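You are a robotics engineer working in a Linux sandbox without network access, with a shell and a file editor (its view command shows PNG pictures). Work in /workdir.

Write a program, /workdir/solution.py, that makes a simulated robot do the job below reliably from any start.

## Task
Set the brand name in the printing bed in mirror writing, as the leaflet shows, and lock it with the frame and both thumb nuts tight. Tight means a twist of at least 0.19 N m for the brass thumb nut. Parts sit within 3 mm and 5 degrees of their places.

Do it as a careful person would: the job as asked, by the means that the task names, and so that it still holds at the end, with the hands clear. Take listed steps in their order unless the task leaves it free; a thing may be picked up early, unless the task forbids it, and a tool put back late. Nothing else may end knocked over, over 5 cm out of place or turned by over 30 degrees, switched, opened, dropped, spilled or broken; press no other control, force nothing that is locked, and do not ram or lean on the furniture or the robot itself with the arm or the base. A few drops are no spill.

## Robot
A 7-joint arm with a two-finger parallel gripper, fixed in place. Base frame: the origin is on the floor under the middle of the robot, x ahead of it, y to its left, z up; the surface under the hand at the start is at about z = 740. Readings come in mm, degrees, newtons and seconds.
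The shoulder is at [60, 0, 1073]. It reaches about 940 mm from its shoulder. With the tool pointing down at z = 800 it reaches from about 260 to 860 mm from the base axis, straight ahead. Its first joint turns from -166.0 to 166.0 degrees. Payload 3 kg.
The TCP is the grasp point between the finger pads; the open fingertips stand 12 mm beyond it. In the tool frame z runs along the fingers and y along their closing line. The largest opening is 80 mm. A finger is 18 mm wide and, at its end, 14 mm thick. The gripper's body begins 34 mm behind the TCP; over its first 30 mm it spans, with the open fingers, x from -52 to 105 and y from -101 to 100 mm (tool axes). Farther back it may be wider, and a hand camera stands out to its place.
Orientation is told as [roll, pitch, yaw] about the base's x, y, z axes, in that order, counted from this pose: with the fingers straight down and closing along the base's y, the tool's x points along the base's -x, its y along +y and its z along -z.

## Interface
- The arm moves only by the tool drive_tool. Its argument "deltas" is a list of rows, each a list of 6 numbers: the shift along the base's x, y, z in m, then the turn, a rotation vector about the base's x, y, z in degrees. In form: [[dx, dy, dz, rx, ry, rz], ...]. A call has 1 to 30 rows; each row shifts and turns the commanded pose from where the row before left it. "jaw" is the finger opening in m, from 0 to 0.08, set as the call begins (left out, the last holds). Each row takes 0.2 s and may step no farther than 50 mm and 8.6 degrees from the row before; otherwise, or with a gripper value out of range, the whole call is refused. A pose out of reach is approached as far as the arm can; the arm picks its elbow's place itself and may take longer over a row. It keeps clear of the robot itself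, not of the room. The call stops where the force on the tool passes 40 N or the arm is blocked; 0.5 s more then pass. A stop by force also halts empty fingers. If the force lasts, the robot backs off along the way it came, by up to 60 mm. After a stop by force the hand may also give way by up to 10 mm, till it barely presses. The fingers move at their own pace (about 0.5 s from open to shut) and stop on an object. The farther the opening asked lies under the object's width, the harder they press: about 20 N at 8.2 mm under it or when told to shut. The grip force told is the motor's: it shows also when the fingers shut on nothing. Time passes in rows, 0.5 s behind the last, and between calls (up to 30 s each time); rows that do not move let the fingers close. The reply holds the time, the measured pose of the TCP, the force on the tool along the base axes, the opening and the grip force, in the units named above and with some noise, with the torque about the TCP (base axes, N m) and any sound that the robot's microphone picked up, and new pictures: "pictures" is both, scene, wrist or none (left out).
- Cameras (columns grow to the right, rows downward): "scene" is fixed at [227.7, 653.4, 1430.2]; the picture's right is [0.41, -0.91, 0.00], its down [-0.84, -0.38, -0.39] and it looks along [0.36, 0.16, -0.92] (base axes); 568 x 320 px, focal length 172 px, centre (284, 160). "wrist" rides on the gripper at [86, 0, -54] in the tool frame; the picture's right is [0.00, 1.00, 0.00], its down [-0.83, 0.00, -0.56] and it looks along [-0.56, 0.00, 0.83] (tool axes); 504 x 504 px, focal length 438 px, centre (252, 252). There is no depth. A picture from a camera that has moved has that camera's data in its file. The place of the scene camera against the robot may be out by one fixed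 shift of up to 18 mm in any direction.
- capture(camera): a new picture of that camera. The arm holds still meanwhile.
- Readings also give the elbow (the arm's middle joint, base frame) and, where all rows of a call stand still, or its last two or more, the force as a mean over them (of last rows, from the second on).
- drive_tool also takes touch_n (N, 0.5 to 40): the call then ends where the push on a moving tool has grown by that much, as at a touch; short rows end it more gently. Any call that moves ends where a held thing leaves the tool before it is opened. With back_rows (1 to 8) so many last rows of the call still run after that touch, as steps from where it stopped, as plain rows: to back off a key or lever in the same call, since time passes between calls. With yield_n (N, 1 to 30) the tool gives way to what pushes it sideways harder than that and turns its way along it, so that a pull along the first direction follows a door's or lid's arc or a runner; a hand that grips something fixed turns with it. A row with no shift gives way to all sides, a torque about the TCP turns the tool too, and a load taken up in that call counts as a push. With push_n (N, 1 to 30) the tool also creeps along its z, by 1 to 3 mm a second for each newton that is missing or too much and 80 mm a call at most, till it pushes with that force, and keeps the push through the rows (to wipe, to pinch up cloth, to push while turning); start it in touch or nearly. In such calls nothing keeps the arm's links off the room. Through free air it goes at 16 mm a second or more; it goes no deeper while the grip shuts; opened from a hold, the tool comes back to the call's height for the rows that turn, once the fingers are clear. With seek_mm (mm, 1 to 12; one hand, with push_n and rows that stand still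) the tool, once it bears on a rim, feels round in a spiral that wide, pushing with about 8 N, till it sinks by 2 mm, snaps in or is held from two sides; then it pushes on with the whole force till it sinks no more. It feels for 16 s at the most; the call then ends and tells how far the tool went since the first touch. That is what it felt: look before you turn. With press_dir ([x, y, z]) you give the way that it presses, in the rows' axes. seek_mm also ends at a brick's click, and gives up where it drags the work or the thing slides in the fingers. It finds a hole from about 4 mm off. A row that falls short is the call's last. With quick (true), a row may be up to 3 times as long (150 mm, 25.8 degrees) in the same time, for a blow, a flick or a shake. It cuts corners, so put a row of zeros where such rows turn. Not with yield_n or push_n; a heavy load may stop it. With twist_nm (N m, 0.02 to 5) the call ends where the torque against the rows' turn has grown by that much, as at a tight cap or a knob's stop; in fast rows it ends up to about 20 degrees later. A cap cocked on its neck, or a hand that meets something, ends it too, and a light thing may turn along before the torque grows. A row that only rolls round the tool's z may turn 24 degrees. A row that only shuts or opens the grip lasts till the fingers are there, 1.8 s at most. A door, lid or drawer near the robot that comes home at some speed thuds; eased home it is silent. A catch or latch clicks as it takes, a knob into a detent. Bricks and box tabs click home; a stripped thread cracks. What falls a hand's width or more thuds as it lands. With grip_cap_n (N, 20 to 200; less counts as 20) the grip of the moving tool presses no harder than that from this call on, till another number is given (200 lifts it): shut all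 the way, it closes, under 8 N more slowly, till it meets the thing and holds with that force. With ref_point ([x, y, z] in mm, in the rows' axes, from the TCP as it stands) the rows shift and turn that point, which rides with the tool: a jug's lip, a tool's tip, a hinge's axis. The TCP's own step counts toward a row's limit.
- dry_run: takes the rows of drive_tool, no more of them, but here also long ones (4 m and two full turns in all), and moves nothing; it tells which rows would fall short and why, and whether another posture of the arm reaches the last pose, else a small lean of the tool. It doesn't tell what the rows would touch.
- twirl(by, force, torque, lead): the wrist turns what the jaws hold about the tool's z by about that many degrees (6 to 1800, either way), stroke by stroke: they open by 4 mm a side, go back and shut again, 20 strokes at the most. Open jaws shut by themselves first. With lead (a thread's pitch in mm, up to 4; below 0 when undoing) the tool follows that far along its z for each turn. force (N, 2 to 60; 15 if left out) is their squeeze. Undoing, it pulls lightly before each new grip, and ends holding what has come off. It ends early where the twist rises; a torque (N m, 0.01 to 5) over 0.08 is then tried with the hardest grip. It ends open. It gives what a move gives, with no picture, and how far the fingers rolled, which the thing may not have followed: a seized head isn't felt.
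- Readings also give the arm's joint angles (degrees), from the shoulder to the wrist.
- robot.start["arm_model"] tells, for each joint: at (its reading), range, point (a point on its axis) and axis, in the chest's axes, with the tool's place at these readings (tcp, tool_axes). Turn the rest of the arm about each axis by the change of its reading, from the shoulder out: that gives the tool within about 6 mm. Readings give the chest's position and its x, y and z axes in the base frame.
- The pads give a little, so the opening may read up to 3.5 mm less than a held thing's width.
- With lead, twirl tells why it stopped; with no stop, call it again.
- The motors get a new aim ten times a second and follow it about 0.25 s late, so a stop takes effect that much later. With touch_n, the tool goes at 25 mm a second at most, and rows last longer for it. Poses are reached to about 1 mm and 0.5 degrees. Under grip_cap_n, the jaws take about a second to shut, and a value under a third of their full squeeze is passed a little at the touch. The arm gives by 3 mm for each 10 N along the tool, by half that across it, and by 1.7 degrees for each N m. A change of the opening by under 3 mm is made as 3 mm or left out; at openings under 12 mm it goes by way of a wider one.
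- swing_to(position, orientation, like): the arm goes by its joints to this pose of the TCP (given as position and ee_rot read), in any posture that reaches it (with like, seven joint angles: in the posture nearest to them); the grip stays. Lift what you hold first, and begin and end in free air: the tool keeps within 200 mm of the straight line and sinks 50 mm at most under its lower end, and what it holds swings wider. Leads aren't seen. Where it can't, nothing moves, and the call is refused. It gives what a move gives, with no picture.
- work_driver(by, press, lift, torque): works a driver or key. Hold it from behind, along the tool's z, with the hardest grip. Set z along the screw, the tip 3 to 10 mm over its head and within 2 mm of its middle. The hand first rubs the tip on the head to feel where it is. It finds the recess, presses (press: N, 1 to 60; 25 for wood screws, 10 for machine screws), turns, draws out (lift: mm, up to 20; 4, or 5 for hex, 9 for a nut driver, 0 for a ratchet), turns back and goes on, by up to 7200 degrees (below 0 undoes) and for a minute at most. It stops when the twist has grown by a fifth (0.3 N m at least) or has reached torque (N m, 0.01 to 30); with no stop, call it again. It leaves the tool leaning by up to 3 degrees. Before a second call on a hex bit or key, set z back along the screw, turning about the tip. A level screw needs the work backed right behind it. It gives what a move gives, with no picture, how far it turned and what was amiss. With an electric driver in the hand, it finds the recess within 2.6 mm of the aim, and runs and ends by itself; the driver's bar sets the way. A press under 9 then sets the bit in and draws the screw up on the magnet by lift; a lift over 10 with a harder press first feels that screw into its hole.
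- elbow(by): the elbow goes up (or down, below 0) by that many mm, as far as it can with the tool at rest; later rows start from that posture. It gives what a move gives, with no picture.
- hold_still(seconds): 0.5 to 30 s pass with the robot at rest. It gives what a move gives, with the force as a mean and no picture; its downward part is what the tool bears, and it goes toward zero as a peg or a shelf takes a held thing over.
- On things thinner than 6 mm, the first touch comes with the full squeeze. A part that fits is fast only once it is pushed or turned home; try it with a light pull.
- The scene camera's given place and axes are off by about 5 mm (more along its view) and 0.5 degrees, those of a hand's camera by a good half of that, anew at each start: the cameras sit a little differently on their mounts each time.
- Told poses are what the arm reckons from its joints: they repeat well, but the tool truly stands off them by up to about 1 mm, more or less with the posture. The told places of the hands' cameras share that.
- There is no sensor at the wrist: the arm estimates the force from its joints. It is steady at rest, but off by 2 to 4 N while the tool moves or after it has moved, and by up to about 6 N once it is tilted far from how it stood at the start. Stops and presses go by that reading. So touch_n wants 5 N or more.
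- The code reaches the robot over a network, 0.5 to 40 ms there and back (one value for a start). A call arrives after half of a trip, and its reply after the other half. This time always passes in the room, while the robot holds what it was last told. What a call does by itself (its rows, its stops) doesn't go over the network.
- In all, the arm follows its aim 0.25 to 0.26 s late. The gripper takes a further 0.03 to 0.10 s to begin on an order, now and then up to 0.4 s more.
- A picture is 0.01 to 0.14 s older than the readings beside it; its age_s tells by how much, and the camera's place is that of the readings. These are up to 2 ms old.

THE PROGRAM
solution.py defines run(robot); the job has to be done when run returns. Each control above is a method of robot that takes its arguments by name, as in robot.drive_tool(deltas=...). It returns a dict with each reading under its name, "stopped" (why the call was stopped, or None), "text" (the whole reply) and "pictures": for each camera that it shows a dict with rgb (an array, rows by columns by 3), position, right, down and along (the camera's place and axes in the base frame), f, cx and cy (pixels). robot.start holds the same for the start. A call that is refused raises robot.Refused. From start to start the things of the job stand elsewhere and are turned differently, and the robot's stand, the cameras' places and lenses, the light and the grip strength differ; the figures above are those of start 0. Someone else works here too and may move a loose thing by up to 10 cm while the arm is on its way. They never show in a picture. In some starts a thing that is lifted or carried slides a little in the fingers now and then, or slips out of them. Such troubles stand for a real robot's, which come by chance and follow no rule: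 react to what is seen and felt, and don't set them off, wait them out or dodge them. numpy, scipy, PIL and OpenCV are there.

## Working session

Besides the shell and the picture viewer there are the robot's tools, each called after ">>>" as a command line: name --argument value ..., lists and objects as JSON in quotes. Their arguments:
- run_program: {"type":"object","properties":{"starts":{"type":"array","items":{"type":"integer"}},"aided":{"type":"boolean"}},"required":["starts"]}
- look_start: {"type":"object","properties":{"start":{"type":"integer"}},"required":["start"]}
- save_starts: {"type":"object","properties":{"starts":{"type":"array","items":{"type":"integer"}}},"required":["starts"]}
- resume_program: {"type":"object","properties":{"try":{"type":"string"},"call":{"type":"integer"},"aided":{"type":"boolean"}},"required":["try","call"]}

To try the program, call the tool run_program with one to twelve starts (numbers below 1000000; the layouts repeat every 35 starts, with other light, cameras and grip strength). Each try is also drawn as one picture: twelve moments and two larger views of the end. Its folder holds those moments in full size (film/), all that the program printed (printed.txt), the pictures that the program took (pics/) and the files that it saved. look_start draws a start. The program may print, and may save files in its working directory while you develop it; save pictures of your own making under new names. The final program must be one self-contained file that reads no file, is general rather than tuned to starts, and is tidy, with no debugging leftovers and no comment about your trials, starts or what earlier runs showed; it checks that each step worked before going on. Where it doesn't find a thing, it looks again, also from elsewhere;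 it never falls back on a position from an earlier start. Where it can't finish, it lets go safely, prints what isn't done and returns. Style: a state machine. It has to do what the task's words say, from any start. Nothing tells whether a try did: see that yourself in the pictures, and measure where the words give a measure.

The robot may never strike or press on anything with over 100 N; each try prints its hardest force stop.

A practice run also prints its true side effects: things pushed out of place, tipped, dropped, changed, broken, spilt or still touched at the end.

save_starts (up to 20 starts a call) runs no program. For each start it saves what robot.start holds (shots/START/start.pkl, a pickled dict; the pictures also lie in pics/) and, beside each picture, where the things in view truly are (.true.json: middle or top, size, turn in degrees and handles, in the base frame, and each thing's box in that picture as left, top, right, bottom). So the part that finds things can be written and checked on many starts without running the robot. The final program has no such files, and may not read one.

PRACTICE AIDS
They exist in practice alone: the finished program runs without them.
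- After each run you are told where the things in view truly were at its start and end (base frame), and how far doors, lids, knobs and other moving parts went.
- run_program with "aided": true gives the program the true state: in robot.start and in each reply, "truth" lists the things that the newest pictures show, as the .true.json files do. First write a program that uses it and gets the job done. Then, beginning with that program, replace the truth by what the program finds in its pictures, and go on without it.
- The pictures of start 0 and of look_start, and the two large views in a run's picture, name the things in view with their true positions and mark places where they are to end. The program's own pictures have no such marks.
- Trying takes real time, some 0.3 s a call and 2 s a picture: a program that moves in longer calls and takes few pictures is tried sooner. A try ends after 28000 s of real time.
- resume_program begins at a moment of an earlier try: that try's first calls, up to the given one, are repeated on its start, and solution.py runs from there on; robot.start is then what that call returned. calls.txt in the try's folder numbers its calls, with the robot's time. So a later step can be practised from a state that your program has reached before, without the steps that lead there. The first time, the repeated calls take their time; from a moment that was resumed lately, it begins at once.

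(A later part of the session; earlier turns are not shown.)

```bash
cd /workdir && sed -n 900,1420p solution.py
```

```text
    def spare_reach(self, hand):
        """How much farther the arm could stretch at this pose."""
        return self.upper_arm + self.forearm - norm(self.wrist(hand) - self.shoulder)

    def spare_bend(self, hand):
        """How much farther the wrist could bend outward at this pose, with the elbow up."""
        wrist = self.wrist(hand)
        way, length = wrist - self.shoulder, norm(wrist - self.shoulder)
        cosine = (length + (self.forearm ** 2 - self.upper_arm ** 2) / length) / (2 * self.forearm)
        dip = np.arccos(np.clip(cosine, -1, 1)) - np.arcsin(way[2] / length) + self.forearm_skew
        x, _, z = pose(yaw=-self.bearing(wrist))[:3, :3] @ hand[:3, 2]
        return np.degrees(np.arctan2(z, -x) - dip) - self.least_bend

    def spare_roll(self, hand):
        """How much farther the last joint could turn at this pose, with the elbow up."""
        x, y, _ = -apply(inv(hand), self.shoulder)
        return self.roll_range / 2 - abs(wrap(np.degrees(np.arctan2(y, x)) - self.roll_middle))

    def reaches(self, hand, spare_reach=3.0, spare_roll=12.0):
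        return (self.spare_reach(hand) > spare_reach and self.spare_roll(hand) > spare_roll
                and self.spare_bend(hand) > 8.0 and self.bearing(hand[:3, 3]) < self.MOST_BEARING)

    def line(self, start, goal, step=40.0, turn_step=7.5):
        """Poses from start to goal, turning the way round that the last joint allows."""
        yaws, leans = [], []
        for end in (start, goal):
            middle = self.bearing(end[:3, 3]) - self.roll_middle
            yaws.append(middle + wrap(yaw_of(end) - middle))
            leans.append(pose(yaw=-yaws[-1]) @ end)
        shift, turn, lean = goal[:3, 3] - start[:3, 3], yaws[1] - yaws[0], turn_between(*leans)
        count = int(max(norm(shift) / step, np.hypot(turn, norm(lean)) / turn_step)) + 1
        poses = []
        for share in np.arange(1, count + 1) / count:
            here = pose(yaw=yaws[0] + share * turn) @ nudge([0, 0, 0, *(share * lean)]) @ leans[0]
            here[:3, 3] = start[:3, 3] + share * shift
            poses.append(here)
        return poses

    def follow(self, poses, picture=False, **options):
        """Drives through the poses; gives whether the hand got to the last one unstopped."""
        poses = list(poses)
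        if picture:
            poses += poses[-1:]
        while poses:
            batch, poses = poses[:self.ROWS_PER_CALL], poses[self.ROWS_PER_CALL:]
            way = [self.aim] + batch
            rows = [[*((second[:3, 3] - first[:3, 3]) / 1000), *turn_between(first, second)]
                    for first, second in zip(way, batch)]
            if picture and not poses:
                options["pictures"] = "wrist"
            self.reading = self.robot.drive_tool(deltas=np.array(rows).tolist(), **options)
            miss = step_between(batch[-1], self.hand)
            if self.reading["stopped"] or norm(miss[:3]) > 4.0 or norm(miss[3:]) > 2.5:
                self.aim = self.hand
                return False
            self.aim = batch[-1]
        # The joints stick a little, so the aim is reckoned halfway to where the hand is.
        self.aim = self.aim @ nudge(miss / 2)
        return True

    def move(self, goal, step=40.0, **options):
        return self.follow(self.line(self.aim, goal, step), **options)

    def unwind(self):
        """Swings the arm back if elbow or wrist have drifted aside; the hand has to be high up."""
        angles, bearing = self.reading["joint angles"], self.bearing(self.aim[:3, 3])
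        if abs(angles[2]) > 15 or abs(angles[4]) > 90:
            bend = self.least_bend + self.spare_bend(self.aim)
            roll = self.roll_middle + wrap(bearing - yaw_of(self.aim) - self.roll_middle)
            with contextlib.suppress(self.robot.Refused):
                self.reading = self.robot.swing_to(
                    position=self.reading["position"], orientation=self.reading["ee_rot"],
                    like=np.array([bearing, 0, 0, angles[3], 0, bend, roll]).tolist())
                self.aim = self.hand

    def settle(self, goal, point):
        """Corrects the hand's pose until this point of the hand frame is level with its goal."""
        for _ in range(8):
            self.move(goal)
            if (norm((apply(self.hand, point) - apply(goal, point))[:2]) < 0.3
                    and abs(turn_between(self.hand, goal)[2]) < 0.3):
                break

    def feel(self, goal, force=7.0, step=2.0):
        """Moves ever more slowly to the goal; gives whether something was touched on the way."""
        poses = self.line(self.aim, goal, step)
        return not self.follow(poses[1:-6:2] + poses[-6:], touch_n=force)

    def jiggle(self, sway, force):
        """Presses down lightly while the hand sways by this much in x, y and yaw."""
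        turns = np.radians(np.arange(0, 721, 45))
        middle = self.aim
        self.follow([middle @ pose(sway[0] * np.sin(turn / 2), sway[1] * np.sin(turn), 0,
                                   sway[2] * np.sin(1.5 * turn)) for turn in turns], push_n=force)
        self.aim = raised(middle, self.hand[2, 3] - middle[2, 3])

    def set_jaw(self, opening, **options):
        """Opens or shuts the fingers, and once more if a jolt has halted them."""
        any(self.follow([self.aim], jaw=opening / 1000, **options) for _ in range(2))

    def roll(self, by):
        """Turns the hand about its own axis, which the arm does in long rows."""
        turns = np.linspace(0, by, int(abs(by) / 23) + 2)[1:]
        return self.follow([self.aim @ pose(yaw=turn) for turn in turns])

    def roll_to(self, angle):
        """Turns the last joint to this angle from the middle of its range."""
        return self.roll(self.reading["joint angles"][6] - self.roll_middle - angle)

    def stroke(self, end):
        """Screws on what the fingers hold; gives whether they slid, which its knurls betray."""
        self.move(raised(self.aim, -0.7 * THREAD_PITCH))
        self.roll_to(end)
        openings = [self.opening]
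        for _ in range(2):
            self.roll(-10)
            openings.append(self.opening)
        return np.ptp(openings) > 0.15

    def twist(self, opening):
        """Grips and screws on a little; gives the torque that goes as the fingers open again."""
        self.set_jaw(0.0)
        self.roll(-5)
        loaded = self.reading["moment"][2]
        self.set_jaw(opening)
        return loaded - self.reading["moment"][2]


# ---------------------------------------------------------------------------------------------
# What stands on the table, and room for the hand
# ---------------------------------------------------------------------------------------------

HAND_BOXES = [box(46, 101, 34, 100, x=6), box(34, 24, 34, 100, x=-74),
              box(52, 52, 100, 160), box(75, 75, 160, 290)]
WRIST_RADIUS = 65.0
UPRIGHT = 8.0                   # a part that leans less counts as upright


def filled(boxes, spacing=(5.0, 5.0, 10.0)):
    """A grid of points through each of the boxes."""
    grids = [np.meshgrid(*(np.linspace(a, b, int(np.ceil((b - a) / step)) + 1)
                           for a, b, step in zip(low, high, spacing))) for low, high in boxes]
    return np.vstack([np.stack(grid, -1).reshape(-1, 3) for grid in grids])


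def gap(boxes, place, points, enough=30.0):
    """The least distance from the points to the boxes at this pose, up to what is enough."""
    local = apply(inv(place), points)
    local = local[((local > np.min(boxes, (0, 1)) - enough)
                   & (local < np.max(boxes, (0, 1)) + enough)).all(1)]
    return min(norm(local - np.clip(local, low, high), axis=1).min(initial=enough)
               for low, high in boxes)


def lowest(boxes, place):
    return apply(place, corners(boxes))[:, 2].min()


def rests(name):
    """The directions in a part that may point up as it lies on the table, each with its cost."""
    sideways = []
    if name in BRAND:
        slope = (FOOT_LENGTH - BODY_LENGTH) / 2 / (BODY_TOP - FOOT_TOP)
        sideways = [(1, 0, 0), (-1, 0, 0), (0, 1, -slope), (0, -1, -slope)]
    elif name in NUTS:
        sideways = [(x, y, 0) for x, y in circle(1.0)]
    return [(UP, 0.0), *((unit(np.array(up)), 45.0) for up in sideways), (-UP, 90.0)]


def laid(name, place, up, level):
    """The part's pose on this level once it has turned so that this direction of it points up."""
    shape, direction = SHAPES[name], place[:3, :3] @ up
    axis = unit(np.cross(direction, UP) + [1e-9, 0, 0])
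    turned = nudge([0, 0, 0, *(axis * np.degrees(np.arccos(np.clip(direction[2], -1, 1))))]) @ place
    turned[:3, 3] += apply(place, shape.balance) - apply(turned, shape.balance)
    return raised(turned, level - apply(turned, shape.outline)[:, 2].min())


class Scene:
    """The poses of the known things, and the space that other things may take up."""

    LEVELS = np.arange(4.0, 125.0, 10.0)

    def __init__(self, table):
        self.table = table
        self.bed = self.leaflet = None
        self.loose = {}             # parts, in the base frame
        self.seated = {}            # parts, in the bed's frame
        self.feet = np.empty((0, 3))    # points where things have stood on the table
        self.cells = self.votes = None
        self.clutter = np.empty((0, 3))

    def things(self, without=None):
        things = [(BED, self.bed), (LEAFLET, self.leaflet)]
        things += [(SHAPES[name], place) for name, place in self.loose.items() if name != without]
        things += [(SHAPES[name], self.bed @ place) for name, place in self.seated.items()]
        return [(shape, place) for shape, place in things if place is not None]

    def seated_boxes(self, place=np.eye(4), without=None):
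        """The bulk of the seated parts, in a frame that has this pose in the bed's."""
        return [bounds(apply(inv(place) @ seat, part)) for name, seat in self.seated.items()
                if name != without for part in SHAPES[name].boxes]

    def bed_shape(self):
        return BED.behind(self.seated_boxes())

    def stands(self, place):
        """Whether a part at this pose stands upright on the table."""
        return tilt_of(place) < UPRIGHT and abs(place[2, 3] - self.table) < 2.5

    def stood_up(self, place):
        return pose(*place[:2, 3], self.table, yaw_of(place))

    def settled(self, name, place):
        """The part's pose as it was seen, but squarely on the table if it lies there."""
        up = max((up for up, _ in rests(name)), key=lambda up: up @ place[2, :3])
        square = laid(name, place, up, self.table)
        near = norm(turn_between(place, square)) < UPRIGHT and abs(square - place)[2, 3] < 2.5
        return square if near else place

    def beside_bed(self, name, place, view):
        """Whether the view can show the part standing here, neither in the bed nor behind it."""
        top = apply(inv(self.bed) @ place, SHAPES[name].boxes[-1][1] * UP)
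        eye = apply(inv(self.bed), view.eye[:3, 3])
        return ((abs(top[0]) > BED_LENGTH / 2 + 3 or abs(top[1]) > BED_WIDTH / 2 + 3)
                and not hidden_by([*BED.boxes, *self.seated_boxes()], top[None], eye)[0])

    def on_bed(self, name):
        """Whether some of this loose part lies in or over the bed."""
        x, y, _ = apply(inv(self.bed) @ self.loose[name], filled(SHAPES[name].boxes)).T
        return ((abs(x) < BED_LENGTH / 2) & (abs(y) < POCKET_WIDTH / 2)).any()

    def take(self, name):
        """Notes that the part is lifted; the table is bare where it stood."""
        place = self.loose.pop(name)
        if self.stands(place):
            half = SHAPES[name].outline.max(0)[:2] + 18.0
            under = (abs(apply(inv(place), self.cells[0])[..., :2]) < half).all(-1)
            self.votes[0][under & (self.votes[0] <= 0)] = -100

    def seat(self, name):
        self.loose.pop(name, None)
        self.seated[name] = seats_of(name)[0]

    def presume_seated(self):
        """Counts the parts that lie at their seats as seated, till an inspection tells better."""
        for name, place in list(self.loose.items()):
            if apart(place, self.bed @ seats_of(name)[0]) < 10:
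                self.seat(name)

    def unseat(self, name):
        self.loose[name] = self.bed @ self.seated.pop(name)

    def known_points(self, without=None):
        return np.vstack([np.empty((0, 3))] + [apply(place, filled(shape.boxes))
                                               for shape, place in self.things(without)])

    def carve(self, views):
        """Narrows down the space of the unknown things by further views."""
        if self.cells is None:
            steps = np.arange(-700.0, 701.0, 5.0)
            grid = np.meshgrid(steps, self.LEVELS, steps, indexing="xy")
            self.cells = self.bed[:3, 3] + np.stack([grid[0], grid[2], grid[1]], -1)
            self.votes = np.zeros(self.cells.shape[:-1])
        feet = np.vstack([apply(place, corners(shape.boxes)) for shape, place in self.things()])
        self.feet = np.vstack([self.feet, feet[feet[:, 2] < self.table + 10]])
        for view in views:
            votes = clutter_votes(view, self.things())
            self.votes += [sample(votes, view.project(level), cv2.INTER_NEAREST)
                           for level in self.cells]
        taken = self.votes > 1.2
        for under, over in zip(taken, taken[1:]):
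            over &= cv2.dilate(under.astype(np.uint8), np.ones((3, 3))) > 0
        self.clutter = self.cells[taken]

    def seen_bare(self, points):
        """Whether the bare table has been seen at all of these points."""
        return (sample(self.votes[0], (points - self.cells[0, 0, 0])[:, 1::-1] / 5.0,
                       cv2.INTER_NEAREST) < -50).all()


# ---------------------------------------------------------------------------------------------
# Planning grasps and ways
# ---------------------------------------------------------------------------------------------

# The hand's pose in the part's frame, the width gripped, the opening to come with, how much deeper
# the fingers should get if they can, and whether the part can be set into the bed with this grasp.
Grasp = namedtuple("Grasp", "hand width opening sink sets")

# The directions in a part that point up as it is let go, and once it has come to rest.
Landing = namedtuple("Landing", "cost release rest")

JAW_PLAY = 12.0                 # how much wider than a part the fingers open
HOVER = 70.0
MOST_TILT = 55.0
PAD = filled([box(FINGER_HALF_WIDTH - 1, 0, 1 - FINGER_TIP, 7)], (2.0, 1.0, 2.0))

# For each part: the height in the bed's frame where it may first catch, the height where the
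# hand can let go of it, and how far it is swayed in x, y and yaw to get it down.
ENTRIES = {**dict.fromkeys(BRAND, (BED_TOP, POCKET_FLOOR + 4, (0.3, 1.2, 1.0))),
           "frame": (POCKET_FLOOR + GLYPH_TOP, FRAME_SEAT + 4, (1.0, 1.2, 0.6)),
           **dict.fromkeys(NUTS, (STUD_TOP + 1, NUT_START, (1.5, 1.5, 0.0)))}


def carry_height(shape=None):
    """How high over the table a part is carried; the frame's ends dip if it tips a little."""
    return 74.0 if shape is SHAPES["frame"] else 60.0


def setting_grasps(name):
    """The grasps from straight above that can set a part into the bed, each with its cost."""
    def grasp(hand, width, sink=0):
        return Grasp(hand, width, width + JAW_PLAY, sink, True)

    if name in BRAND:
        aside = max(0.0, FINGER_HALF_WIDTH + 2.5 - WIDTH[name] / 2)
        for flip, yaw in itertools.product((0, 180) if name in SYMMETRIC else (0,), (180, 0)):
            yield grasp(pose(yaw=flip) @ pose(-aside, 0, 27, yaw), BODY_LENGTH), 0 if yaw else 4
    elif name in NUTS:
        for yaw in range(0, 360, 20):
            yield grasp(pose(0, 0, FINGER_TIP + 2, yaw), 2 * NUT_RADIUS), 0
    else:
        for yaw, x in itertools.product((0, 180), (-16, -28, 0, 14)):
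            yield grasp(pose(yaw=yaw) @ pose(x, 0, FINGER_TIP + 1), FRAME_WIDTH, 4), abs(x + 16) / 5


def pinches(faces, heights):
    """Hand poses all round the closing line, with the width met and the share of pad on it.

    Each pair of faces is told by its half breadth, bottom, top and width; the widest comes first.
    """
    for pitch, height, back in itertools.product(np.arange(0, 360, 7.5), heights, (3, 7, 12, 17)):
        hand = pose(z=height, pitch=pitch) @ pose(z=back)
        x, _, z = apply(hand, PAD).T
        for half, bottom, top, width in faces:
            inside = np.min([half - abs(x), z - bottom, top - z], 0)
            if inside.max() > -2.5:
                if (inside > 0).mean() >= 0.2:
                    yield hand, width, (inside > 0).mean()
                break


def moving_grasps(name, upright):
    """The grasps from any side that serve to move or to turn a part, each with its cost."""
    if name == "frame":
        plate = (FRAME_LENGTH - WINDOW_LENGTH) / 2
        for yaw, side, pitch in itertools.product((90, 270), (-1, 1), range(-40, 41, 10)):
            tips = pose(side * (FRAME_LENGTH - plate) / 2, 0, 1, yaw, pitch)
            hand = tips @ pose(z=FINGER_TIP + FINGER_HALF_WIDTH * abs(np.tan(np.radians(pitch))))
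            yield Grasp(hand, plate, plate + JAW_PLAY, 7, False), 20 + abs(pitch) / 4
        return
    # Each entry holds the turns of the closing line, the faces that it meets, and heights on them.
    endwise = [pose(z=SHAPES[name].outline[:, 2].max() / 2, roll=roll) for roll in (-90, 90)]
    if name in NUTS:
        ways = [([pose(yaw=yaw) for yaw in range(0, 360, 15)],
                 [(6, NUT_COLLAR, NUT_HEIGHT, 2 * NUT_RADIUS)], (6, 9)),
                (endwise, [(COLLAR_RADIUS, -COLLAR_RADIUS, COLLAR_RADIUS, NUT_HEIGHT)], (0,))]
    else:
        half = WIDTH[name] / 2
        ways = [([pose(), pose(yaw=180)],
                 [(half, 0, FOOT_TOP, FOOT_LENGTH), (half, 0, BODY_TOP, BODY_LENGTH)], (6, 21, 25)),
                ([pose(yaw=90), pose(yaw=270)],
                 [(BODY_LENGTH / 2, 0, BODY_TOP, 2 * half)], (10, 20)),
                (endwise, [(half - 2, -14, 14, GLYPH_TOP)], (-7, 0, 7))]
    for turns, faces, heights in ways:
        for hand, width, share in pinches(faces, heights):
            # A block far away is taken askew if need be; it turns straight as the fingers shut.
            loosely = upright and name in BRAND and 20 < tilt_of(hand) < 50
            for turn, askew in itertools.product(turns, (0, -12, 12, -24, 24) if loosely else (0,)):
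                opening = width + JAW_PLAY + 0.75 * abs(askew)
                yield (Grasp(pose(yaw=askew) @ turn @ hand, width, opening, 0, False),
                       20 + 20 * max(0.0, 0.6 - share) + abs(askew) / 2)


def squared(name, hand):
    """The hand's pose in a part's frame once the shut fingers have turned the part straight."""
    askew = (np.degrees(np.arctan2(hand[1, 1], hand[0, 1])) + 45) % 90 - 45
    return pose(yaw=-askew) @ hand if name in BRAND and abs(hand[2, 1]) < 0.5 else hand


def over_table(hand, opening, ups, levels):
    """Whether the hand is clear of a table, for one or several upward directions and levels."""
    fingers, body = ((apply(hand, corners(boxes)) @ ups.T).min(0)
                     for boxes in (finger_boxes(opening), HAND_BOXES))
    return ((ups @ hand[:3, 2] >= np.cos(np.radians(MOST_TILT)))
            & (fingers > levels - 1.0) & (body > levels + 3.0))


def landing(name, hand, opening):
    """How to let go of a part so that it comes to lie as near to upright as the hand allows."""
    shape, leans = SHAPES[name], np.arange(0.0, 70.0, 2.0)
    best = Landing(200.0, hand[:3, 2], UP)
    for rest, cost in rests(name):
        if cost < best.cost and rest @ hand[:3, 2] > -0.5:
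            across = unit(np.cross(np.cross(rest, hand[:3, 2] + [1e-6, 2e-6, 3e-6]), rest))
            ups = np.c_[np.cos(np.radians(leans)), np.sin(np.radians(leans))] @ [rest, across]
            levels = (shape.outline @ ups.T).min(0)
            falls_back = np.logical_and.accumulate(np.diff(ups @ shape.balance - levels) > 0)
            usable = np.flatnonzero(over_table(hand, opening, ups, levels)[:-3] & falls_back[2:])
            if len(usable) and cost + max(0.0, leans[usable[0]] - 6) < best.cost:
                best = Landing(cost + max(0.0, leans[usable[0]] - 6), ups[usable[0]], rest)
    return best


def seats_of(name):
    """The poses in the bed's frame that a part may end in."""
    if name in BRAND:
        index = BRAND.index(name)
        spare = POCKET_LENGTH - sum(WIDTH.values())
        x = (POCKET_LENGTH / 2 - sum(WIDTH[letter] for letter in BRAND[:index]) - WIDTH[name] / 2
             - spare * (0.2 + 0.075 * index))
        return [pose(x, 0, POCKET_FLOOR, yaw) for yaw in ((0, 180) if name in SYMMETRIC else (0,))]
    if name in NUTS:
        x = STUD_X if name == NUTS[0] else -STUD_X
        return [pose(x, 0, NUT_SEAT, yaw) for yaw in range(0, 360, 20)]
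    return [pose(0, 0, FRAME_SEAT, yaw) for yaw in (0, 180)]


class Planner:
    def __init__(self, arm, scene):
        self.arm, self.scene = arm, scene
        self.tried = []             # poses to take or to put down a part; none is tried thrice
        self.met = []               # points where a finger may have met something unseen

    def room(self, hand, points):
        """The room that the hand's body and the wrist have at this pose."""
        wrist = self.arm.wrist(hand)
        return min(gap(HAND_BOXES, hand, points), wrist[2] - self.scene.table - WRIST_RADIUS,
                   norm(points - wrist, axis=1).min(initial=1000) - WRIST_RADIUS)

    def feasible(self, hand, spare_reach=3.0):
        """Whether the arm gets there; leaning sideways, the last joint needs more to spare."""
        sideways = abs(hand[:3, 2] @ pose(yaw=self.arm.bearing(hand[:3, 3]))[:3, 1])
        return (self.arm.reaches(hand, spare_reach, 12 + 100 * max(0.0, sideways - 0.3))
                and sum(apart(hand, other) < 12 and norm(step_between(hand, other)) < 12
                        for other in self.tried) < 2)

    def seat_for(self, name, held):
        """The seat that the part can be set into, held like this, or None; best mid-range."""
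        if name in NUTS and (norm(held[:2, 3]) > 2.0 or tilt_of(held) > 3.0):
            return None
        # The fingers mustn't stand out over the letter before.
        most_aside = WIDTH[name] / 2 - FINGER_HALF_WIDTH + 1 if name in BRAND[1:] else np.inf
        seats = [seat for seat in seats_of(name)
                 if (seat @ inv(held))[0, 3] - seat[0, 3] < most_aside
                 and self.arm.reaches(self.scene.bed @ seat @ inv(held), spare_roll=20)]
        return max(seats, default=None,
                   key=lambda seat: self.arm.spare_roll(self.scene.bed @ seat @ inv(held)))

    def grasps(self, name, place):
        """The grasps that the table allows for a part that lies like this, each with its cost."""
        table, upright = self.scene.table, name == "frame" or tilt_of(place) < UPRIGHT
        options = [*moving_grasps(name, upright), *(setting_grasps(name) if upright else ())]
        for grasp, cost in options:
            hand = place @ grasp.hand
            if (abs(hand[2, 1]) < 0.5 and over_table(hand, grasp.opening, UP, table)
                    and (not grasp.sets or self.seat_for(name, inv(grasp.hand)) is not None)):
                cost += 2 * max(0.0, table + 2 - lowest(finger_boxes(grasp.opening), hand))
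                if not grasp.sets:
                    cost += landing(name, squared(name, grasp.hand), grasp.opening).cost
                yield grasp, cost + tilt_of(hand) / 4

    def best_grasp(self, name, place, grasps):
        """The best of these grasps for the part at this pose, and its cost; or None."""
        scene, options = self.scene, []
        for grasp, cost in grasps:
            hand = place @ grasp.hand
            if self.feasible(hand):
                cost += max(0.0, 15 - self.arm.spare_reach(hand))
                cost += norm(turn_between(self.arm.aim, hand)) / 100
                options.append((cost, len(options), grasp))
        best, least, known = None, 250.0, scene.known_points(without=name)
        unknown = np.vstack([scene.clutter, *self.met])
        for cost, _, grasp in sorted(options):
            hands = [place @ grasp.hand @ pose(z=back) for back in (0, HOVER / 2)]
            for points, weight in ((known, 1.0), (unknown, 0.4)):
                if cost < least:
                    body = min(self.room(hand, points) for hand in hands)
                    fingers = min(gap(finger_boxes(grasp.opening), hand, points) for hand in hands)
                    cost += weight * (300 * max(0.0, 1 - body / 10) ** 2
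                                      + 60 * max(0.0, 1 - fingers / 4) ** 2 + 100 * (fingers == 0))
            if cost < least:
                best, least = grasp, cost
        return best, least

    def free_place(self, name, held, opening):
        """Where to let go of the held part so that it can be taken afresh from the bare table.

        Gives its pose as it is let go and its pose at rest, or None.
        """
        scene, shape, now = self.scene, SHAPES[name], self.arm.aim @ held
        points = np.vstack([scene.known_points(without=name), scene.clutter])
        _, release, rest = landing(name, inv(held), opening)
        release = laid(name, np.eye(4), release, 0.0)
        rest = laid(name, release, rest, 0.0)
        grasps = list(self.grasps(name, raised(rest, scene.table)))
        least = min((cost for _, cost in grasps), default=0.0)
        low, high = bounds(apply(release, shape.outline))
        first, last = bounds(apply(inv(scene.bed), scene.feet))
        inset = min(high[0] - low[0], 100.0) / 2 + 10
        xs, ys = (np.arange(first[axis] + inset, last[axis] - inset, 20) for axis in (0, 1))
        spots = [scene.bed @ pose(x, y, 0, yaw)
                 for x, y, yaw in itertools.product(xs, ys, range(0, 360, 20))]
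        spots.sort(key=lambda spot: apart(spot, now) + norm(turn_between(now, spot @ release)) / 2)
        for margin, slack in ((25.0, 10), (12.0, 10), (4.0, 10), (4.0, 60)):
            ground = filled([[(*low[:2] - margin, 0), (*high[:2] + margin, 0)]])
            good = [(grasp, cost) for grasp, cost in grasps if cost < least + slack]
            for spot in spots:
                hand = spot @ release @ inv(held)
                if (scene.seen_bare(apply(spot, ground))
                        and self.feasible(hand, 10) and self.arm.spare_bend(hand) > 20
                        and self.arm.reaches(raised(spot, 25), 30, -90)
                        and gap(shape.boxes, spot @ release, points) > margin
                        and all(self.room(hand @ pose(z=back), points) > 10 for back in (0, HOVER))
                        and gap(finger_boxes(opening), hand, points) > 8
                        and self.best_grasp(name, spot @ rest, good)[1] < least + slack):
                    return spot @ release, spot @ rest
        return None

    def way(self, goal, opening, load):
```

```bash
cd /workdir && sed -n 1420,1990p solution.py
```

```text
    def way(self, goal, opening, load):
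        """Poses up, round the robot at the least clear height, and down; or None.

        The load lists what the hand holds, as (shape, pose in the hand frame).
        """
        arm, scene = self.arm, self.scene
        points = np.vstack([scene.known_points(), scene.clutter])
        fingers, shoulder = finger_boxes(opening), pose(*arm.shoulder)
        sweep = arm.bearing(goal[:3, 3]) - arm.bearing(arm.aim[:3, 3])

        def clear(hand):
            bulks = [(fingers, hand, carry_height())]
            bulks += [(shape.boxes, hand @ held, carry_height(shape)) for shape, held in load]
            return (arm.spare_reach(hand) > 2 and arm.spare_bend(hand) > 3
                    and lowest(HAND_BOXES, hand) > scene.table + 40 and self.room(hand, points) > 12
                    and all(lowest(boxes, place) > scene.table + height - 5
                            and gap(boxes, place, points) > 5 for boxes, place, height in bulks))

        def drawn_in(hand, by):
            return nudge([*(-by * pose(yaw=arm.bearing(hand[:3, 3]))[:3, 0]), 0, 0, 0]) @ hand

        for lift, inward in sorted(itertools.product(range(0, 300, 15), (0, 60, 130, -120)),
                                   key=lambda each: each[0] + abs(each[1]) / 2):
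            height = min(arm.aim[2, 3], goal[2, 3]) + lift
            first, last = (raised(end, max(0.0, height - end[2, 3])) for end in (arm.aim, goal))
            stops = [first, drawn_in(first, inward), drawn_in(last, inward), last]
            if abs(sweep) > 90:
                stops.insert(2, shoulder @ pose(yaw=sweep / 2) @ inv(shoulder) @ stops[1])
            across = [hand for leg in zip(stops, stops[1:]) for hand in arm.line(*leg, 20, 7.5)]
            if all(clear(hand) for hand in across):
                stops = [arm.aim, *stops, goal]
                return [hand for leg in zip(stops, stops[1:])
                        for hand in arm.line(*leg, 25.0 if load else 40.0)]
        return None


# ---------------------------------------------------------------------------------------------
# The job
# ---------------------------------------------------------------------------------------------

TABLE_HEIGHT = 740.0            # roughly; it is felt once the bed is found
FULL_OPENING = 80.0
TIGHT = 0.19                    # N m
NUT_GRIP = 30.0                 # N; with it the fingers slide at well over that twist
NUT_STROKES = 18
STEPS = (*BRAND, "frame", *NUTS)
TRIES_PER_STEP = 16


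class State(enum.Enum):
    FIND_BED = enum.auto()
    FIND_LEAFLET = enum.auto()
    CALIBRATE = enum.auto()
    SURVEY = enum.auto()
    CHOOSE = enum.auto()
    LOCATE = enum.auto()
    SEARCH = enum.auto()
    PICK = enum.auto()
    SHIFT = enum.auto()
    SET = enum.auto()
    TIGHTEN = enum.auto()
    INSPECT = enum.auto()
    RECOVER = enum.auto()
    GIVE_UP = enum.auto()
    WITHDRAW = enum.auto()
    DONE = enum.auto()


class Setback(Exception):
    """A step didn't go as planned; it may be tried again."""


class Job:
    """The state machine. Each state is the method of its name, which gives the next state."""

    def __init__(self, robot):
        self.robot = robot
        self.arm = Arm(robot)
        self.camera = Camera(robot.start)
        self.scene = Scene(TABLE_HEIGHT)
        self.planner = Planner(self.arm, self.scene)
        self.calibrated = False
        self.part = None            # the name of the part being worked on
        self.grasp = None
        self.held = None            # its pose in the hand frame, while it is held
        self.tries = Counter()
        self.searched = []          # points where it was sought in vain
        self.tight = set()
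        self.trouble = None

    def run(self, state=State.FIND_BED):
        while state is not State.DONE:
            try:
                state = getattr(self, state.name.lower())()
            except (Setback, self.robot.Refused) as setback:
                self.trouble = str(setback)
                state = State.DONE if state in (State.GIVE_UP, State.WITHDRAW) else State.RECOVER

    def open_steps(self):
        return [name for name in STEPS
                if name not in self.scene.seated or name in NUTS and name not in self.tight]

    # Moving and looking

    def view(self):
        held = None if self.held is None else apply(self.held, corners(SHAPES[self.part].boxes))
        return View(self.arm.reading, self.camera, held)

    def travel(self, goal, **options):
        load = [] if self.held is None else [(SHAPES[self.part], self.held)]
        way = self.planner.way(goal, self.arm.opening, load)
        if way is None:
            raise Setback("there is no clear way for the hand")
        if not self.arm.follow(way, **options):
            raise Setback("the arm was stopped on its way")

    def look_at(self, target, distance, yaws, pitches=(20, 10, 0, -10, -20, -30)):
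        """A view of the target from the first of these attitudes that has room, or None."""
        points = np.vstack([self.scene.known_points(), self.scene.clutter])
        for pitch, yaw in itertools.product(pitches, yaws):
            hand = pose(yaw=yaw, pitch=pitch)
            hand[:3, 3] = target - apply(hand @ self.camera.mount, [0, -0.05 * distance, distance])
            if (self.arm.reaches(hand, 10, 20) and self.planner.room(hand, points) > 25
                    and gap(finger_boxes(FULL_OPENING), hand, points) > 25
                    and norm(hand[:2, 3] - self.arm.shoulder[:2]) > 240):
                self.travel(hand, picture=True, jaw=FULL_OPENING / 1000)
                view = self.view()
                if distance > 300:
                    self.arm.unwind()
                return view
        return None

    def views_round(self, place, distance):
        """Views of this place from up to four sides, each taken when it is asked for."""
        target = place[:3, 3] + [0, 0, 15]
        for turn in (0, 155, 80, -70):
            view = self.look_at(target, distance, [self.arm.bearing(target) + turn],
                                (10, 20, 0, -10, -20))
            if view:
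                yield view

    def observe(self, views):
        """Notes the frame and the standing parts that the views show; gives their names."""
        scene, fits = self.scene, {}
        blocks = [(letter, found) for view in views
                  for letter, found in find_blocks(view, scene.table)
                  if scene.beside_bed(letter, found.pose, view)]
        for letter, found in sorted(blocks, key=lambda each: each[1].matched):
            if letter not in scene.seated and found.matched > 0.65:
                fits[letter] = found.pose
        nuts = [found for view in views for found in find_nuts(view, scene.table)
                if scene.beside_bed(NUTS[0], found.pose, view)]
        for found in sorted(nuts, key=lambda each: -each.matched):
            free = [nut for nut in NUTS if nut not in scene.seated and nut not in fits]
            if free and all(apart(found.pose, fits[nut]) > 20 for nut in NUTS if nut in fits):
                fits[min(free, key=lambda nut: apart(scene.loose[nut], found.pose)
                         if nut in scene.loose else 20)] = found.pose
        if "frame" not in scene.seated and (self.part == "frame" or "frame" not in scene.loose):
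            found = Fit(None, 0.0, 0.0)
            if "frame" in scene.loose:
                found = fit(views, SHAPES["frame"], scene.loose["frame"], (3, 3, 3, 3, 1, 1))
            for height in (15, 30, 45):
                if found.matched < 0.85:
                    found = best_of([found, *find_frames(views, scene.table + height)])
            if found.matched > 0.6 and found.shown > 0.4:
                fits["frame"] = scene.settled("frame", found.pose)
        scene.loose.update(fits)
        return set(fits)

    def observe_anyhow(self, views, near, reach, searched=()):
        """Notes the part where it doesn't stand on the table; gives whether it was found."""
        name, scene = self.part, self.scene
        scene.loose.pop(name, None)
        if name != "frame":
            place = Silhouettes(views, SHAPES[name], scene).find(near, reach, searched)
            if place is not None:
                scene.loose[name] = scene.settled(name, place)
        return name in scene.loose

    def bed_from_afar(self, target, yaws):
        """The bed's pose if a view from high over this point shows it, else None."""
        view = self.look_at(target, 470, yaws, (10, 0, -10))
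        return view and find_bed(view, self.scene.table, self.scene.bed_shape())

    def follow_bed(self, view):
        """The bed's fit in a view of all of it, in which it may have been moved."""
        scene, shape, guesses = self.scene, self.scene.bed_shape(), [self.scene.bed]
        afresh = find_bed(view, scene.table, shape)
        if afresh is not None and 4 < apart(afresh, scene.bed) < 150:
            guesses.append(scene.stood_up(afresh))
        return best_of(fit([view], shape, guess, (2, 2, 0.1, 0, 0, 1)) for guess in guesses)

    def refit_bed(self, view):
        """The bed's pose as it is seen from close by, where the arm's own errors cancel."""
        scene = self.scene
        found = fit([view], scene.bed_shape(), scene.bed, (1.5, 1.5, 0.1, 0, 0, 0.2))
        if found.matched < 0.3 and found.shown > 0.1:
            raise Setback("the bed isn't where it was")
        return found.pose

    def refit_held(self, view):
        """Sees how the part lies in the fingers, where it may have slid or swung."""
        shape, spread = SHAPES[self.part], (3, 0.5, 3, 1, 5, 1)
        found = fit_held(view, shape, self.held, spread)
        if found.matched < 0.5:
            guesses = [pose(x, 0, z, 0, pitch) @ self.held for x, z, pitch
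                       in itertools.product((-5, 0, 5), (0, -5, -10), (-20, -10, 0, 10, 20))]
            found = best_of(fit_held(view, shape, guess, spread) for guess in guesses)
        if found.matched < 0.4:
            raise Setback(f"the part '{self.part}' isn't seen in the hand")
        self.held = found.pose

    def seen_seated(self, views, name):
        """The part's pose in the bed's frame if the views show it in its seat, else None."""
        scene, seat = self.scene, seats_of(name)[0]
        if name in NUTS:
            fits = [fit(views, NUT, scene.bed @ pose(*seat[:2, 3], z), (0.3, 0.3, 2, 0, 0, 0))
                    for z in (NUT_SEAT, NUT_START)]
            found, within = best_of(fits), (1.5, 1.5, 8.0, 1, 1, 1)
        elif name in BRAND:
            found = fit(views, FACES[name], scene.bed @ seat, (2, 2, 2, 0, 0, 2))
            within = (2.4, 2.0, 2.4, 1, 1, 4.0)
        elif any(looks_framed(view, scene.bed) for view in views):
            found = fit(views, SHAPES[name].behind(scene.seated_boxes(seat, without=name)),
                        scene.bed @ seat, (2, 2, 2, 2, 0.5, 0.5))
            within = (2.4, 2.0, 1.8, 4.0, 1.0, 2.0)
        else:
            return None
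        place = inv(scene.bed) @ found.pose
        place[2, 3] = max(place[2, 3], seat[2, 3] - 1.0)    # nothing can sit deeper than its seat
        seated = found.matched > 0.55 and (abs(step_between(seat, place)) < within).all()
        return place if seated else None

    # Gripping

    def plan_grasp(self):
        """Chooses the grasp for the part as it lies; gives its cost."""
        name, place = self.part, self.scene.loose[self.part]
        self.grasp, cost = self.planner.best_grasp(name, place, self.planner.grasps(name, place))
        return cost

    def holds(self):
        return self.grasp.width - 5.0 < self.arm.opening < self.grasp.opening - JAW_PLAY + 2.5

    def lift(self, **options):
        """Raises the held part to the height at which it is carried."""
        arm, shape = self.arm, SHAPES[self.part]
        bottom = lowest(shape.boxes, arm.aim @ self.held) - self.scene.table
        rise = max(carry_height(shape) + 2 - bottom, 20.0)
        return arm.move(raised(arm.aim, rise), step=15.0, **options)

    def let_go(self):
        """Opens the fingers and draws them out."""
        self.held = None
        self.arm.set_jaw(self.grasp.opening)
        self.arm.feel(self.arm.aim @ pose(z=12), 10.0)
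        self.arm.move(self.arm.aim @ pose(z=HOVER - 12), step=20.0)

    # States

    def find_bed(self):
        """Looks round from high up; a second view tells the bed from its picture in the leaflet."""
        arm, scene = self.arm, self.scene
        self.tries["bed"] += 1
        if self.tries["bed"] > TRIES_PER_STEP:
            return State.GIVE_UP
        arm.move(raised(arm.aim, max(0.0, scene.table + 350 - arm.aim[2, 3])))
        first = arm.bearing(arm.aim[:3, 3])
        bearings = sorted(first + np.arange(-105, 106, 35),
                          key=lambda bearing: abs(bearing - first) + abs(bearing) / 10)
        for radius, bearing in itertools.product((560, 720, 420), bearings):
            target = apply(pose(*arm.shoulder[:2], scene.table, bearing), [radius, 0, 0])
            bed = self.bed_from_afar(target, [bearing])
            if bed is not None:
                again = self.bed_from_afar(bed[:3, 3], [yaw_of(bed) + 90, bearing])
                if again is not None and apart(bed, again) < 25:
                    scene.bed = scene.stood_up(again)
                    return State.INSPECT if self.calibrated else State.FIND_LEAFLET
        raise Setback("the printing bed wasn't found")

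    def find_leaflet(self):
        """Finds the leaflet that stands behind the bed, so as to keep clear of it."""
        scene = self.scene
        for distance, x in itertools.product((520, 430), (0, 120, -120)):
            view = self.look_at(apply(scene.bed, [x, 260, 80]), distance, [yaw_of(scene.bed) + 90],
                                (-10, -20))
            scene.leaflet = view and find_leaflet(view, scene.bed)
            if scene.leaflet is not None:
                break
        return State.CALIBRATE

    def calibrate(self):
        """Finds the camera's mount from views of the bed, and feels the bed's height."""
        scene, arm = self.scene, self.arm
        views = [self.look_at(apply(scene.bed, [0, 0, BED_TOP]), 330, [yaw_of(scene.bed) + turn],
                              (10, 0, -10)) for turn in (20, 100, 180)]
        views = [view for view in views if view]
        found = calibrate(views, scene.bed, 4.0) if views else None
        if found is None or found.matched < 0.5:
            raise Setback("the views of the bed don't agree")
        scene.bed = found.pose
        on_top = scene.bed @ pose(POCKET_LENGTH / 2 + 16, 0, BED_TOP + FINGER_TIP, 180)
        self.travel(raised(on_top, 45), jaw=0.0)
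        if arm.feel(raised(on_top, 10)) or not arm.feel(raised(on_top, -10), 5.0, step=0.7):
            raise Setback("the bed's top wasn't felt where it was seen")
        scene.table = scene.bed[2, 3] = arm.hand[2, 3] - FINGER_TIP - BED_TOP
        for x in (60, -100):
            self.travel(scene.bed @ pose(x, 0, 100, 180))
            arm.set_jaw(FULL_OPENING, picture=True)
            views.append(self.view())
        found = calibrate(views, scene.bed, 0.0)
        if found.matched < 0.5:
            raise Setback("the views of the bed don't agree")
        scene.bed, self.calibrated = found.pose, True
        return State.SURVEY

    def survey(self):
        """Looks over the table round the bed, along two rows and from two sides."""
        views = []
        for y, xs, turn in ((110, range(300, -501, -160), 155), (-70, range(-500, 301, 160), 0)):
            for x in xs:
                target = apply(self.scene.bed, [x, y, 15])
                views.append(self.look_at(target, 400, [self.arm.bearing(target) + turn]))
        views = [view for view in views if view]
        if self.part not in self.observe(views) and self.part is not None:
            self.observe_anyhow(views, apply(self.scene.bed, [-100, 0, 0]), 560, self.searched)
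        self.scene.carve(views)
        return State.CHOOSE

    def choose(self):
        """Takes up the first open step; what comes after a letter must be off the bed for it."""
        scene = self.scene
        if not self.open_steps():
            return State.WITHDRAW
        name = self.open_steps()[0]
        for later in STEPS[STEPS.index(name) + 1:] if name in BRAND else ():
            if later in scene.seated:
                scene.unseat(later)
            if later in scene.loose and scene.on_bed(later):
                name = later
        self.part = name
        self.tries[name] += 1
        if self.tries[name] > TRIES_PER_STEP:
            return State.GIVE_UP
        if name in scene.seated:
            return State.TIGHTEN
        if name not in scene.loose:
            self.tries[name] += 2
            self.trouble = f"the part '{name}' wasn't found"
            return State.SURVEY
        return State.LOCATE if scene.stands(scene.loose[name]) else State.SEARCH

    def locate(self):
        """Looks at the part, from further sides while it isn't seen or is hard to get at."""
        name, scene, seen = self.part, self.scene, False
        for view in self.views_round(scene.loose[name], 380 if name == "frame" else 280):
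            seen |= name in self.observe([view])
            if seen:
                scene.carve([view])
                if self.plan_grasp() < 30:
                    break
        return State.PICK if seen else State.SEARCH

    def search(self):
        """Looks from all sides for a part that may have fallen, and may lie anyhow."""
        name, scene = self.part, self.scene
        near = scene.loose[name][:3, 3]
        views = list(self.views_round(scene.loose[name], 380 if name == "frame" else 340))
        seen = name in self.observe(views) and fit(
            views, SHAPES[name], scene.loose[name], (1, 1, 0.1, 0, 0, 1)).matched > 0.5
        if not seen and not self.observe_anyhow(views, near, 180):
            self.searched.append(near)
            return State.CHOOSE
        self.searched.clear()
        scene.carve(views)
        if seen and scene.stands(scene.loose[name]):
            return State.INSPECT
        self.plan_grasp()
        return State.PICK

    def pick(self):
        """Comes down on the part by feel, grips and lifts it."""
        name, scene, arm, grasp = self.part, self.scene, self.arm, self.grasp
        if grasp is None:
            raise Setback(f"the part '{name}' can't be reached")
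        place = scene.loose[name]
        self.planner.tried.append(place @ grasp.hand)
        self.travel(place @ grasp.hand @ pose(z=HOVER), picture=True, jaw=grasp.opening / 1000)
        if grasp.sets or name == "frame" or scene.stands(place):
            spread = np.array([2, 2, 1, 1, 0.3, 0.5] if name == "frame" else [2, 2, 1, 1, 1, 2.0])
            if scene.stands(place):
                spread[2:5] = 0.1, 0, 0
            place, matched, _ = fit([self.view()], SHAPES[name], place, spread)
            if matched < 0.5:
                raise Setback(f"the part '{name}' isn't where it was")
        hand = place @ grasp.hand
        arm.move(hand @ pose(z=HOVER - 10))
        touched = arm.feel(hand @ pose(z=-grasp.sink))
        if step_between(hand, arm.hand)[2] > 2.5:
            aside = (grasp.opening + FINGER_THICKNESS) / 2
            self.planner.met += [apply(arm.hand, [0, y, 1 - FINGER_TIP]) for y in (-aside, aside)]
            raise Setback(f"the hand met something over the part '{name}'")
        if touched or grasp.sink:
            arm.move(arm.aim @ pose(z=step_between(arm.aim, arm.hand)[2] + 0.6))
        arm.set_jaw(0.0)
        if not self.holds():
            raise Setback(f"the part '{name}' wasn't gripped")
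        x, _, z, _, pitch, _ = step_between(arm.hand, hand)
        self.held = pose(x, 0, z, 0, pitch) @ inv(squared(name, grasp.hand))
        sets = grasp.sets and not scene.on_bed(name)
        scene.take(name)
        if not self.lift(picture=sets):
            raise Setback(f"the part '{name}' wasn't lifted")
        if not sets:
            return State.SHIFT
        self.refit_held(self.view())
        return State.SET

    def shift(self):
        """Puts the part down, as upright as may be, where it can be taken afresh."""
        name, scene, arm = self.part, self.scene, self.arm
        places = self.planner.free_place(name, self.held, self.grasp.opening)
        if places is None:
            raise Setback(f"there is no free place for the part '{name}'")
        hand = places[0] @ inv(self.held)
        self.planner.tried.append(hand)
        self.travel(raised(hand, carry_height(SHAPES[name])))
        if not any(arm.feel(raised(hand, -depth)) for depth in (6, 20)) or arm.empty:
            raise Setback(f"the part '{name}' wasn't put down")
        scene.loose[name] = places[1]
        self.let_go()
        return State.INSPECT

    def set(self):
        """Lowers the part into its seat by feel, swaying it where it catches."""
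        name, scene, arm = self.part, self.scene, self.arm
        seat = self.planner.seat_for(name, self.held)
        if seat is None:
            return State.SHIFT
        mouth, home, sway = ENTRIES[name]
        last_in_row = name in BRAND[1:] and STEPS[STEPS.index(name) + 1] not in scene.seated
        aside = pose(x=-3.0 if last_in_row else 0.0)
        over_seat = raised(scene.bed @ aside @ seat, carry_height(SHAPES[name]) - seat[2, 3])
        self.travel(over_seat @ inv(self.held), picture=True)
        view = self.view()
        self.refit_held(view)
        if self.planner.seat_for(name, self.held) is None:
            return State.SHIFT
        bed = scene.bed if name == "frame" else self.refit_bed(view)
        hand = bed @ seat @ inv(self.held)
        clearance = mouth + 2 - seat[2, 3]
        if arm.feel(raised(bed @ aside @ seat, clearance) @ inv(self.held)):
            raise Setback(f"the part '{name}' met something over its seat")
        arm.settle(raised(hand, clearance), self.held[:3, 3])
        for attempt in range(4):
            if attempt:
                arm.jiggle(sway, 6.0)
            arm.feel(raised(arm.aim, hand[2, 3] - 3 - arm.aim[2, 3]))
            short = (arm.hand @ self.held)[2, 3] - scene.table - home
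            if short < 1.8 or not self.holds():
                break
        if short >= 1.8 or name in NUTS and short < -3.0 or not self.holds():
            raise Setback(f"the part '{name}' didn't go into its seat")
        scene.seat(name)
        self.planner.tried.clear()
        self.planner.met.clear()
        if name in NUTS:
            self.tight.discard(name)
            return State.TIGHTEN
        self.let_go()
        return State.INSPECT

    def tighten(self):
        """Screws the nut down until the fingers slide on it, and measures the twist it stands."""
        name, scene, arm = self.part, self.scene, self.arm
        opening = 2 * NUT_RADIUS + JAW_PLAY
        self.grasp = Grasp(pose(z=FINGER_TIP + 4), 2 * NUT_RADIUS, opening, 0, True)
        grip = scene.bed @ self.planner.seat_for(name, inv(self.grasp.hand)) @ self.grasp.hand
        if self.held is None:
            self.travel(raised(grip, HOVER), jaw=opening / 1000)
            if arm.feel(grip):
                raise Setback(f"the hand met something over the {name}")
        self.held, self.trouble = None, f"the {name} didn't get tight"
        slides = []
        for _ in range(NUT_STROKES):
            arm.set_jaw(0.0, grip_cap_n=NUT_GRIP)
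            if not self.holds():
                break
            slides.append(arm.stroke(end=110))
            arm.set_jaw(opening)
            arm.roll_to(-130)
            arm.move(pose(*grip[:3, 3], yaw_of(arm.aim)))
            if sum(slides[-4:]) >= 3 and max(arm.twist(opening) for _ in range(12)) >= TIGHT:
                self.tight.add(name)
                break
        self.let_go()
        return State.INSPECT

    def inspect(self):
        """Looks at what has been set from two sides or more; what is amiss is an open step again.

        Once a nut is on, the parts under it stay as they were seen.
        """
        scene, views = self.scene, []
        scene.presume_seated()
        amiss = [nut for nut in NUTS if nut in scene.seated] or list(scene.seated)
        for turn in (90, 170, 20, 130):
            view = self.look_at(apply(scene.bed, [0, 0, BED_TOP]), 330, [yaw_of(scene.bed) + turn],
                                (5, 15, -10, -20))
            bed = view and self.follow_bed(view)
            if bed is None or bed.matched < 0.5:
                continue
            if not views or apart(bed.pose, scene.bed) > 4:
                scene.bed, views = bed.pose, []
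            view.hand = scene.bed @ inv(bed.pose) @ view.hand
            views.append(view)
            for name in amiss.copy() if len(views) > 1 else ():
                place = self.seen_seated(views, name)
                if place is not None:
                    amiss.remove(name)
                    if name in NUTS and place[2, 3] > NUT_SEAT + 1.5:
                        self.tight.discard(name)
            if not amiss:
                break
        if len(views) < (2 if amiss else 1):
            return State.FIND_BED
        scene.carve(views)
        for name in amiss:
            self.trouble = f"the part '{name}' isn't in its seat"
            scene.unseat(name)
        return State.CHOOSE

    def recover(self):
        """Gets the hand clear after a setback, and sees what it still holds."""
        name, scene, arm = self.part, self.scene, self.arm
        self.tries[name] += 1
        if self.tries[name] > TRIES_PER_STEP:
            return State.GIVE_UP
        arm.follow([arm.aim] * 2)
        if self.held is not None and arm.empty:
            scene.loose[name], self.held = scene.stood_up(arm.hand @ self.held), None
            scene.presume_seated()
        if self.held is not None:
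            self.lift(touch_n=15.0)
            again = self.grasp.sets and self.holds() and self.tries[name] % 3 == 2
            return State.SET if again else State.SHIFT
        arm.set_jaw(min(FULL_OPENING, arm.opening + JAW_PLAY))
        arm.feel(arm.aim @ pose(z=max(0.0, scene.table + 90 - arm.aim[2, 3])), 15.0)
        if arm.spare_bend(arm.aim) < 15:
            arm.move(pose(*arm.aim[:3, 3], yaw_of(arm.aim)))
        if not self.calibrated:
            return State.FIND_BED
        return State.SEARCH if name in scene.loose else State.INSPECT

    def give_up(self):
        """Sets down what is held, and tells what isn't done."""
        print(f"Not done: {', '.join(self.open_steps())}. Last trouble: {self.trouble}.")
        if self.held is not None:
            drop = lowest(SHAPES[self.part].boxes, self.arm.hand @ self.held) - self.scene.table
            self.arm.feel(raised(self.arm.aim, -drop - 5))
            self.let_go()
        return State.WITHDRAW

    def withdraw(self):
        self.arm.move(raised(self.arm.aim, max(0.0, self.scene.table + 220 - self.arm.aim[2, 3])))
        return State.DONE


def run(robot):
    Job(robot).run()
```

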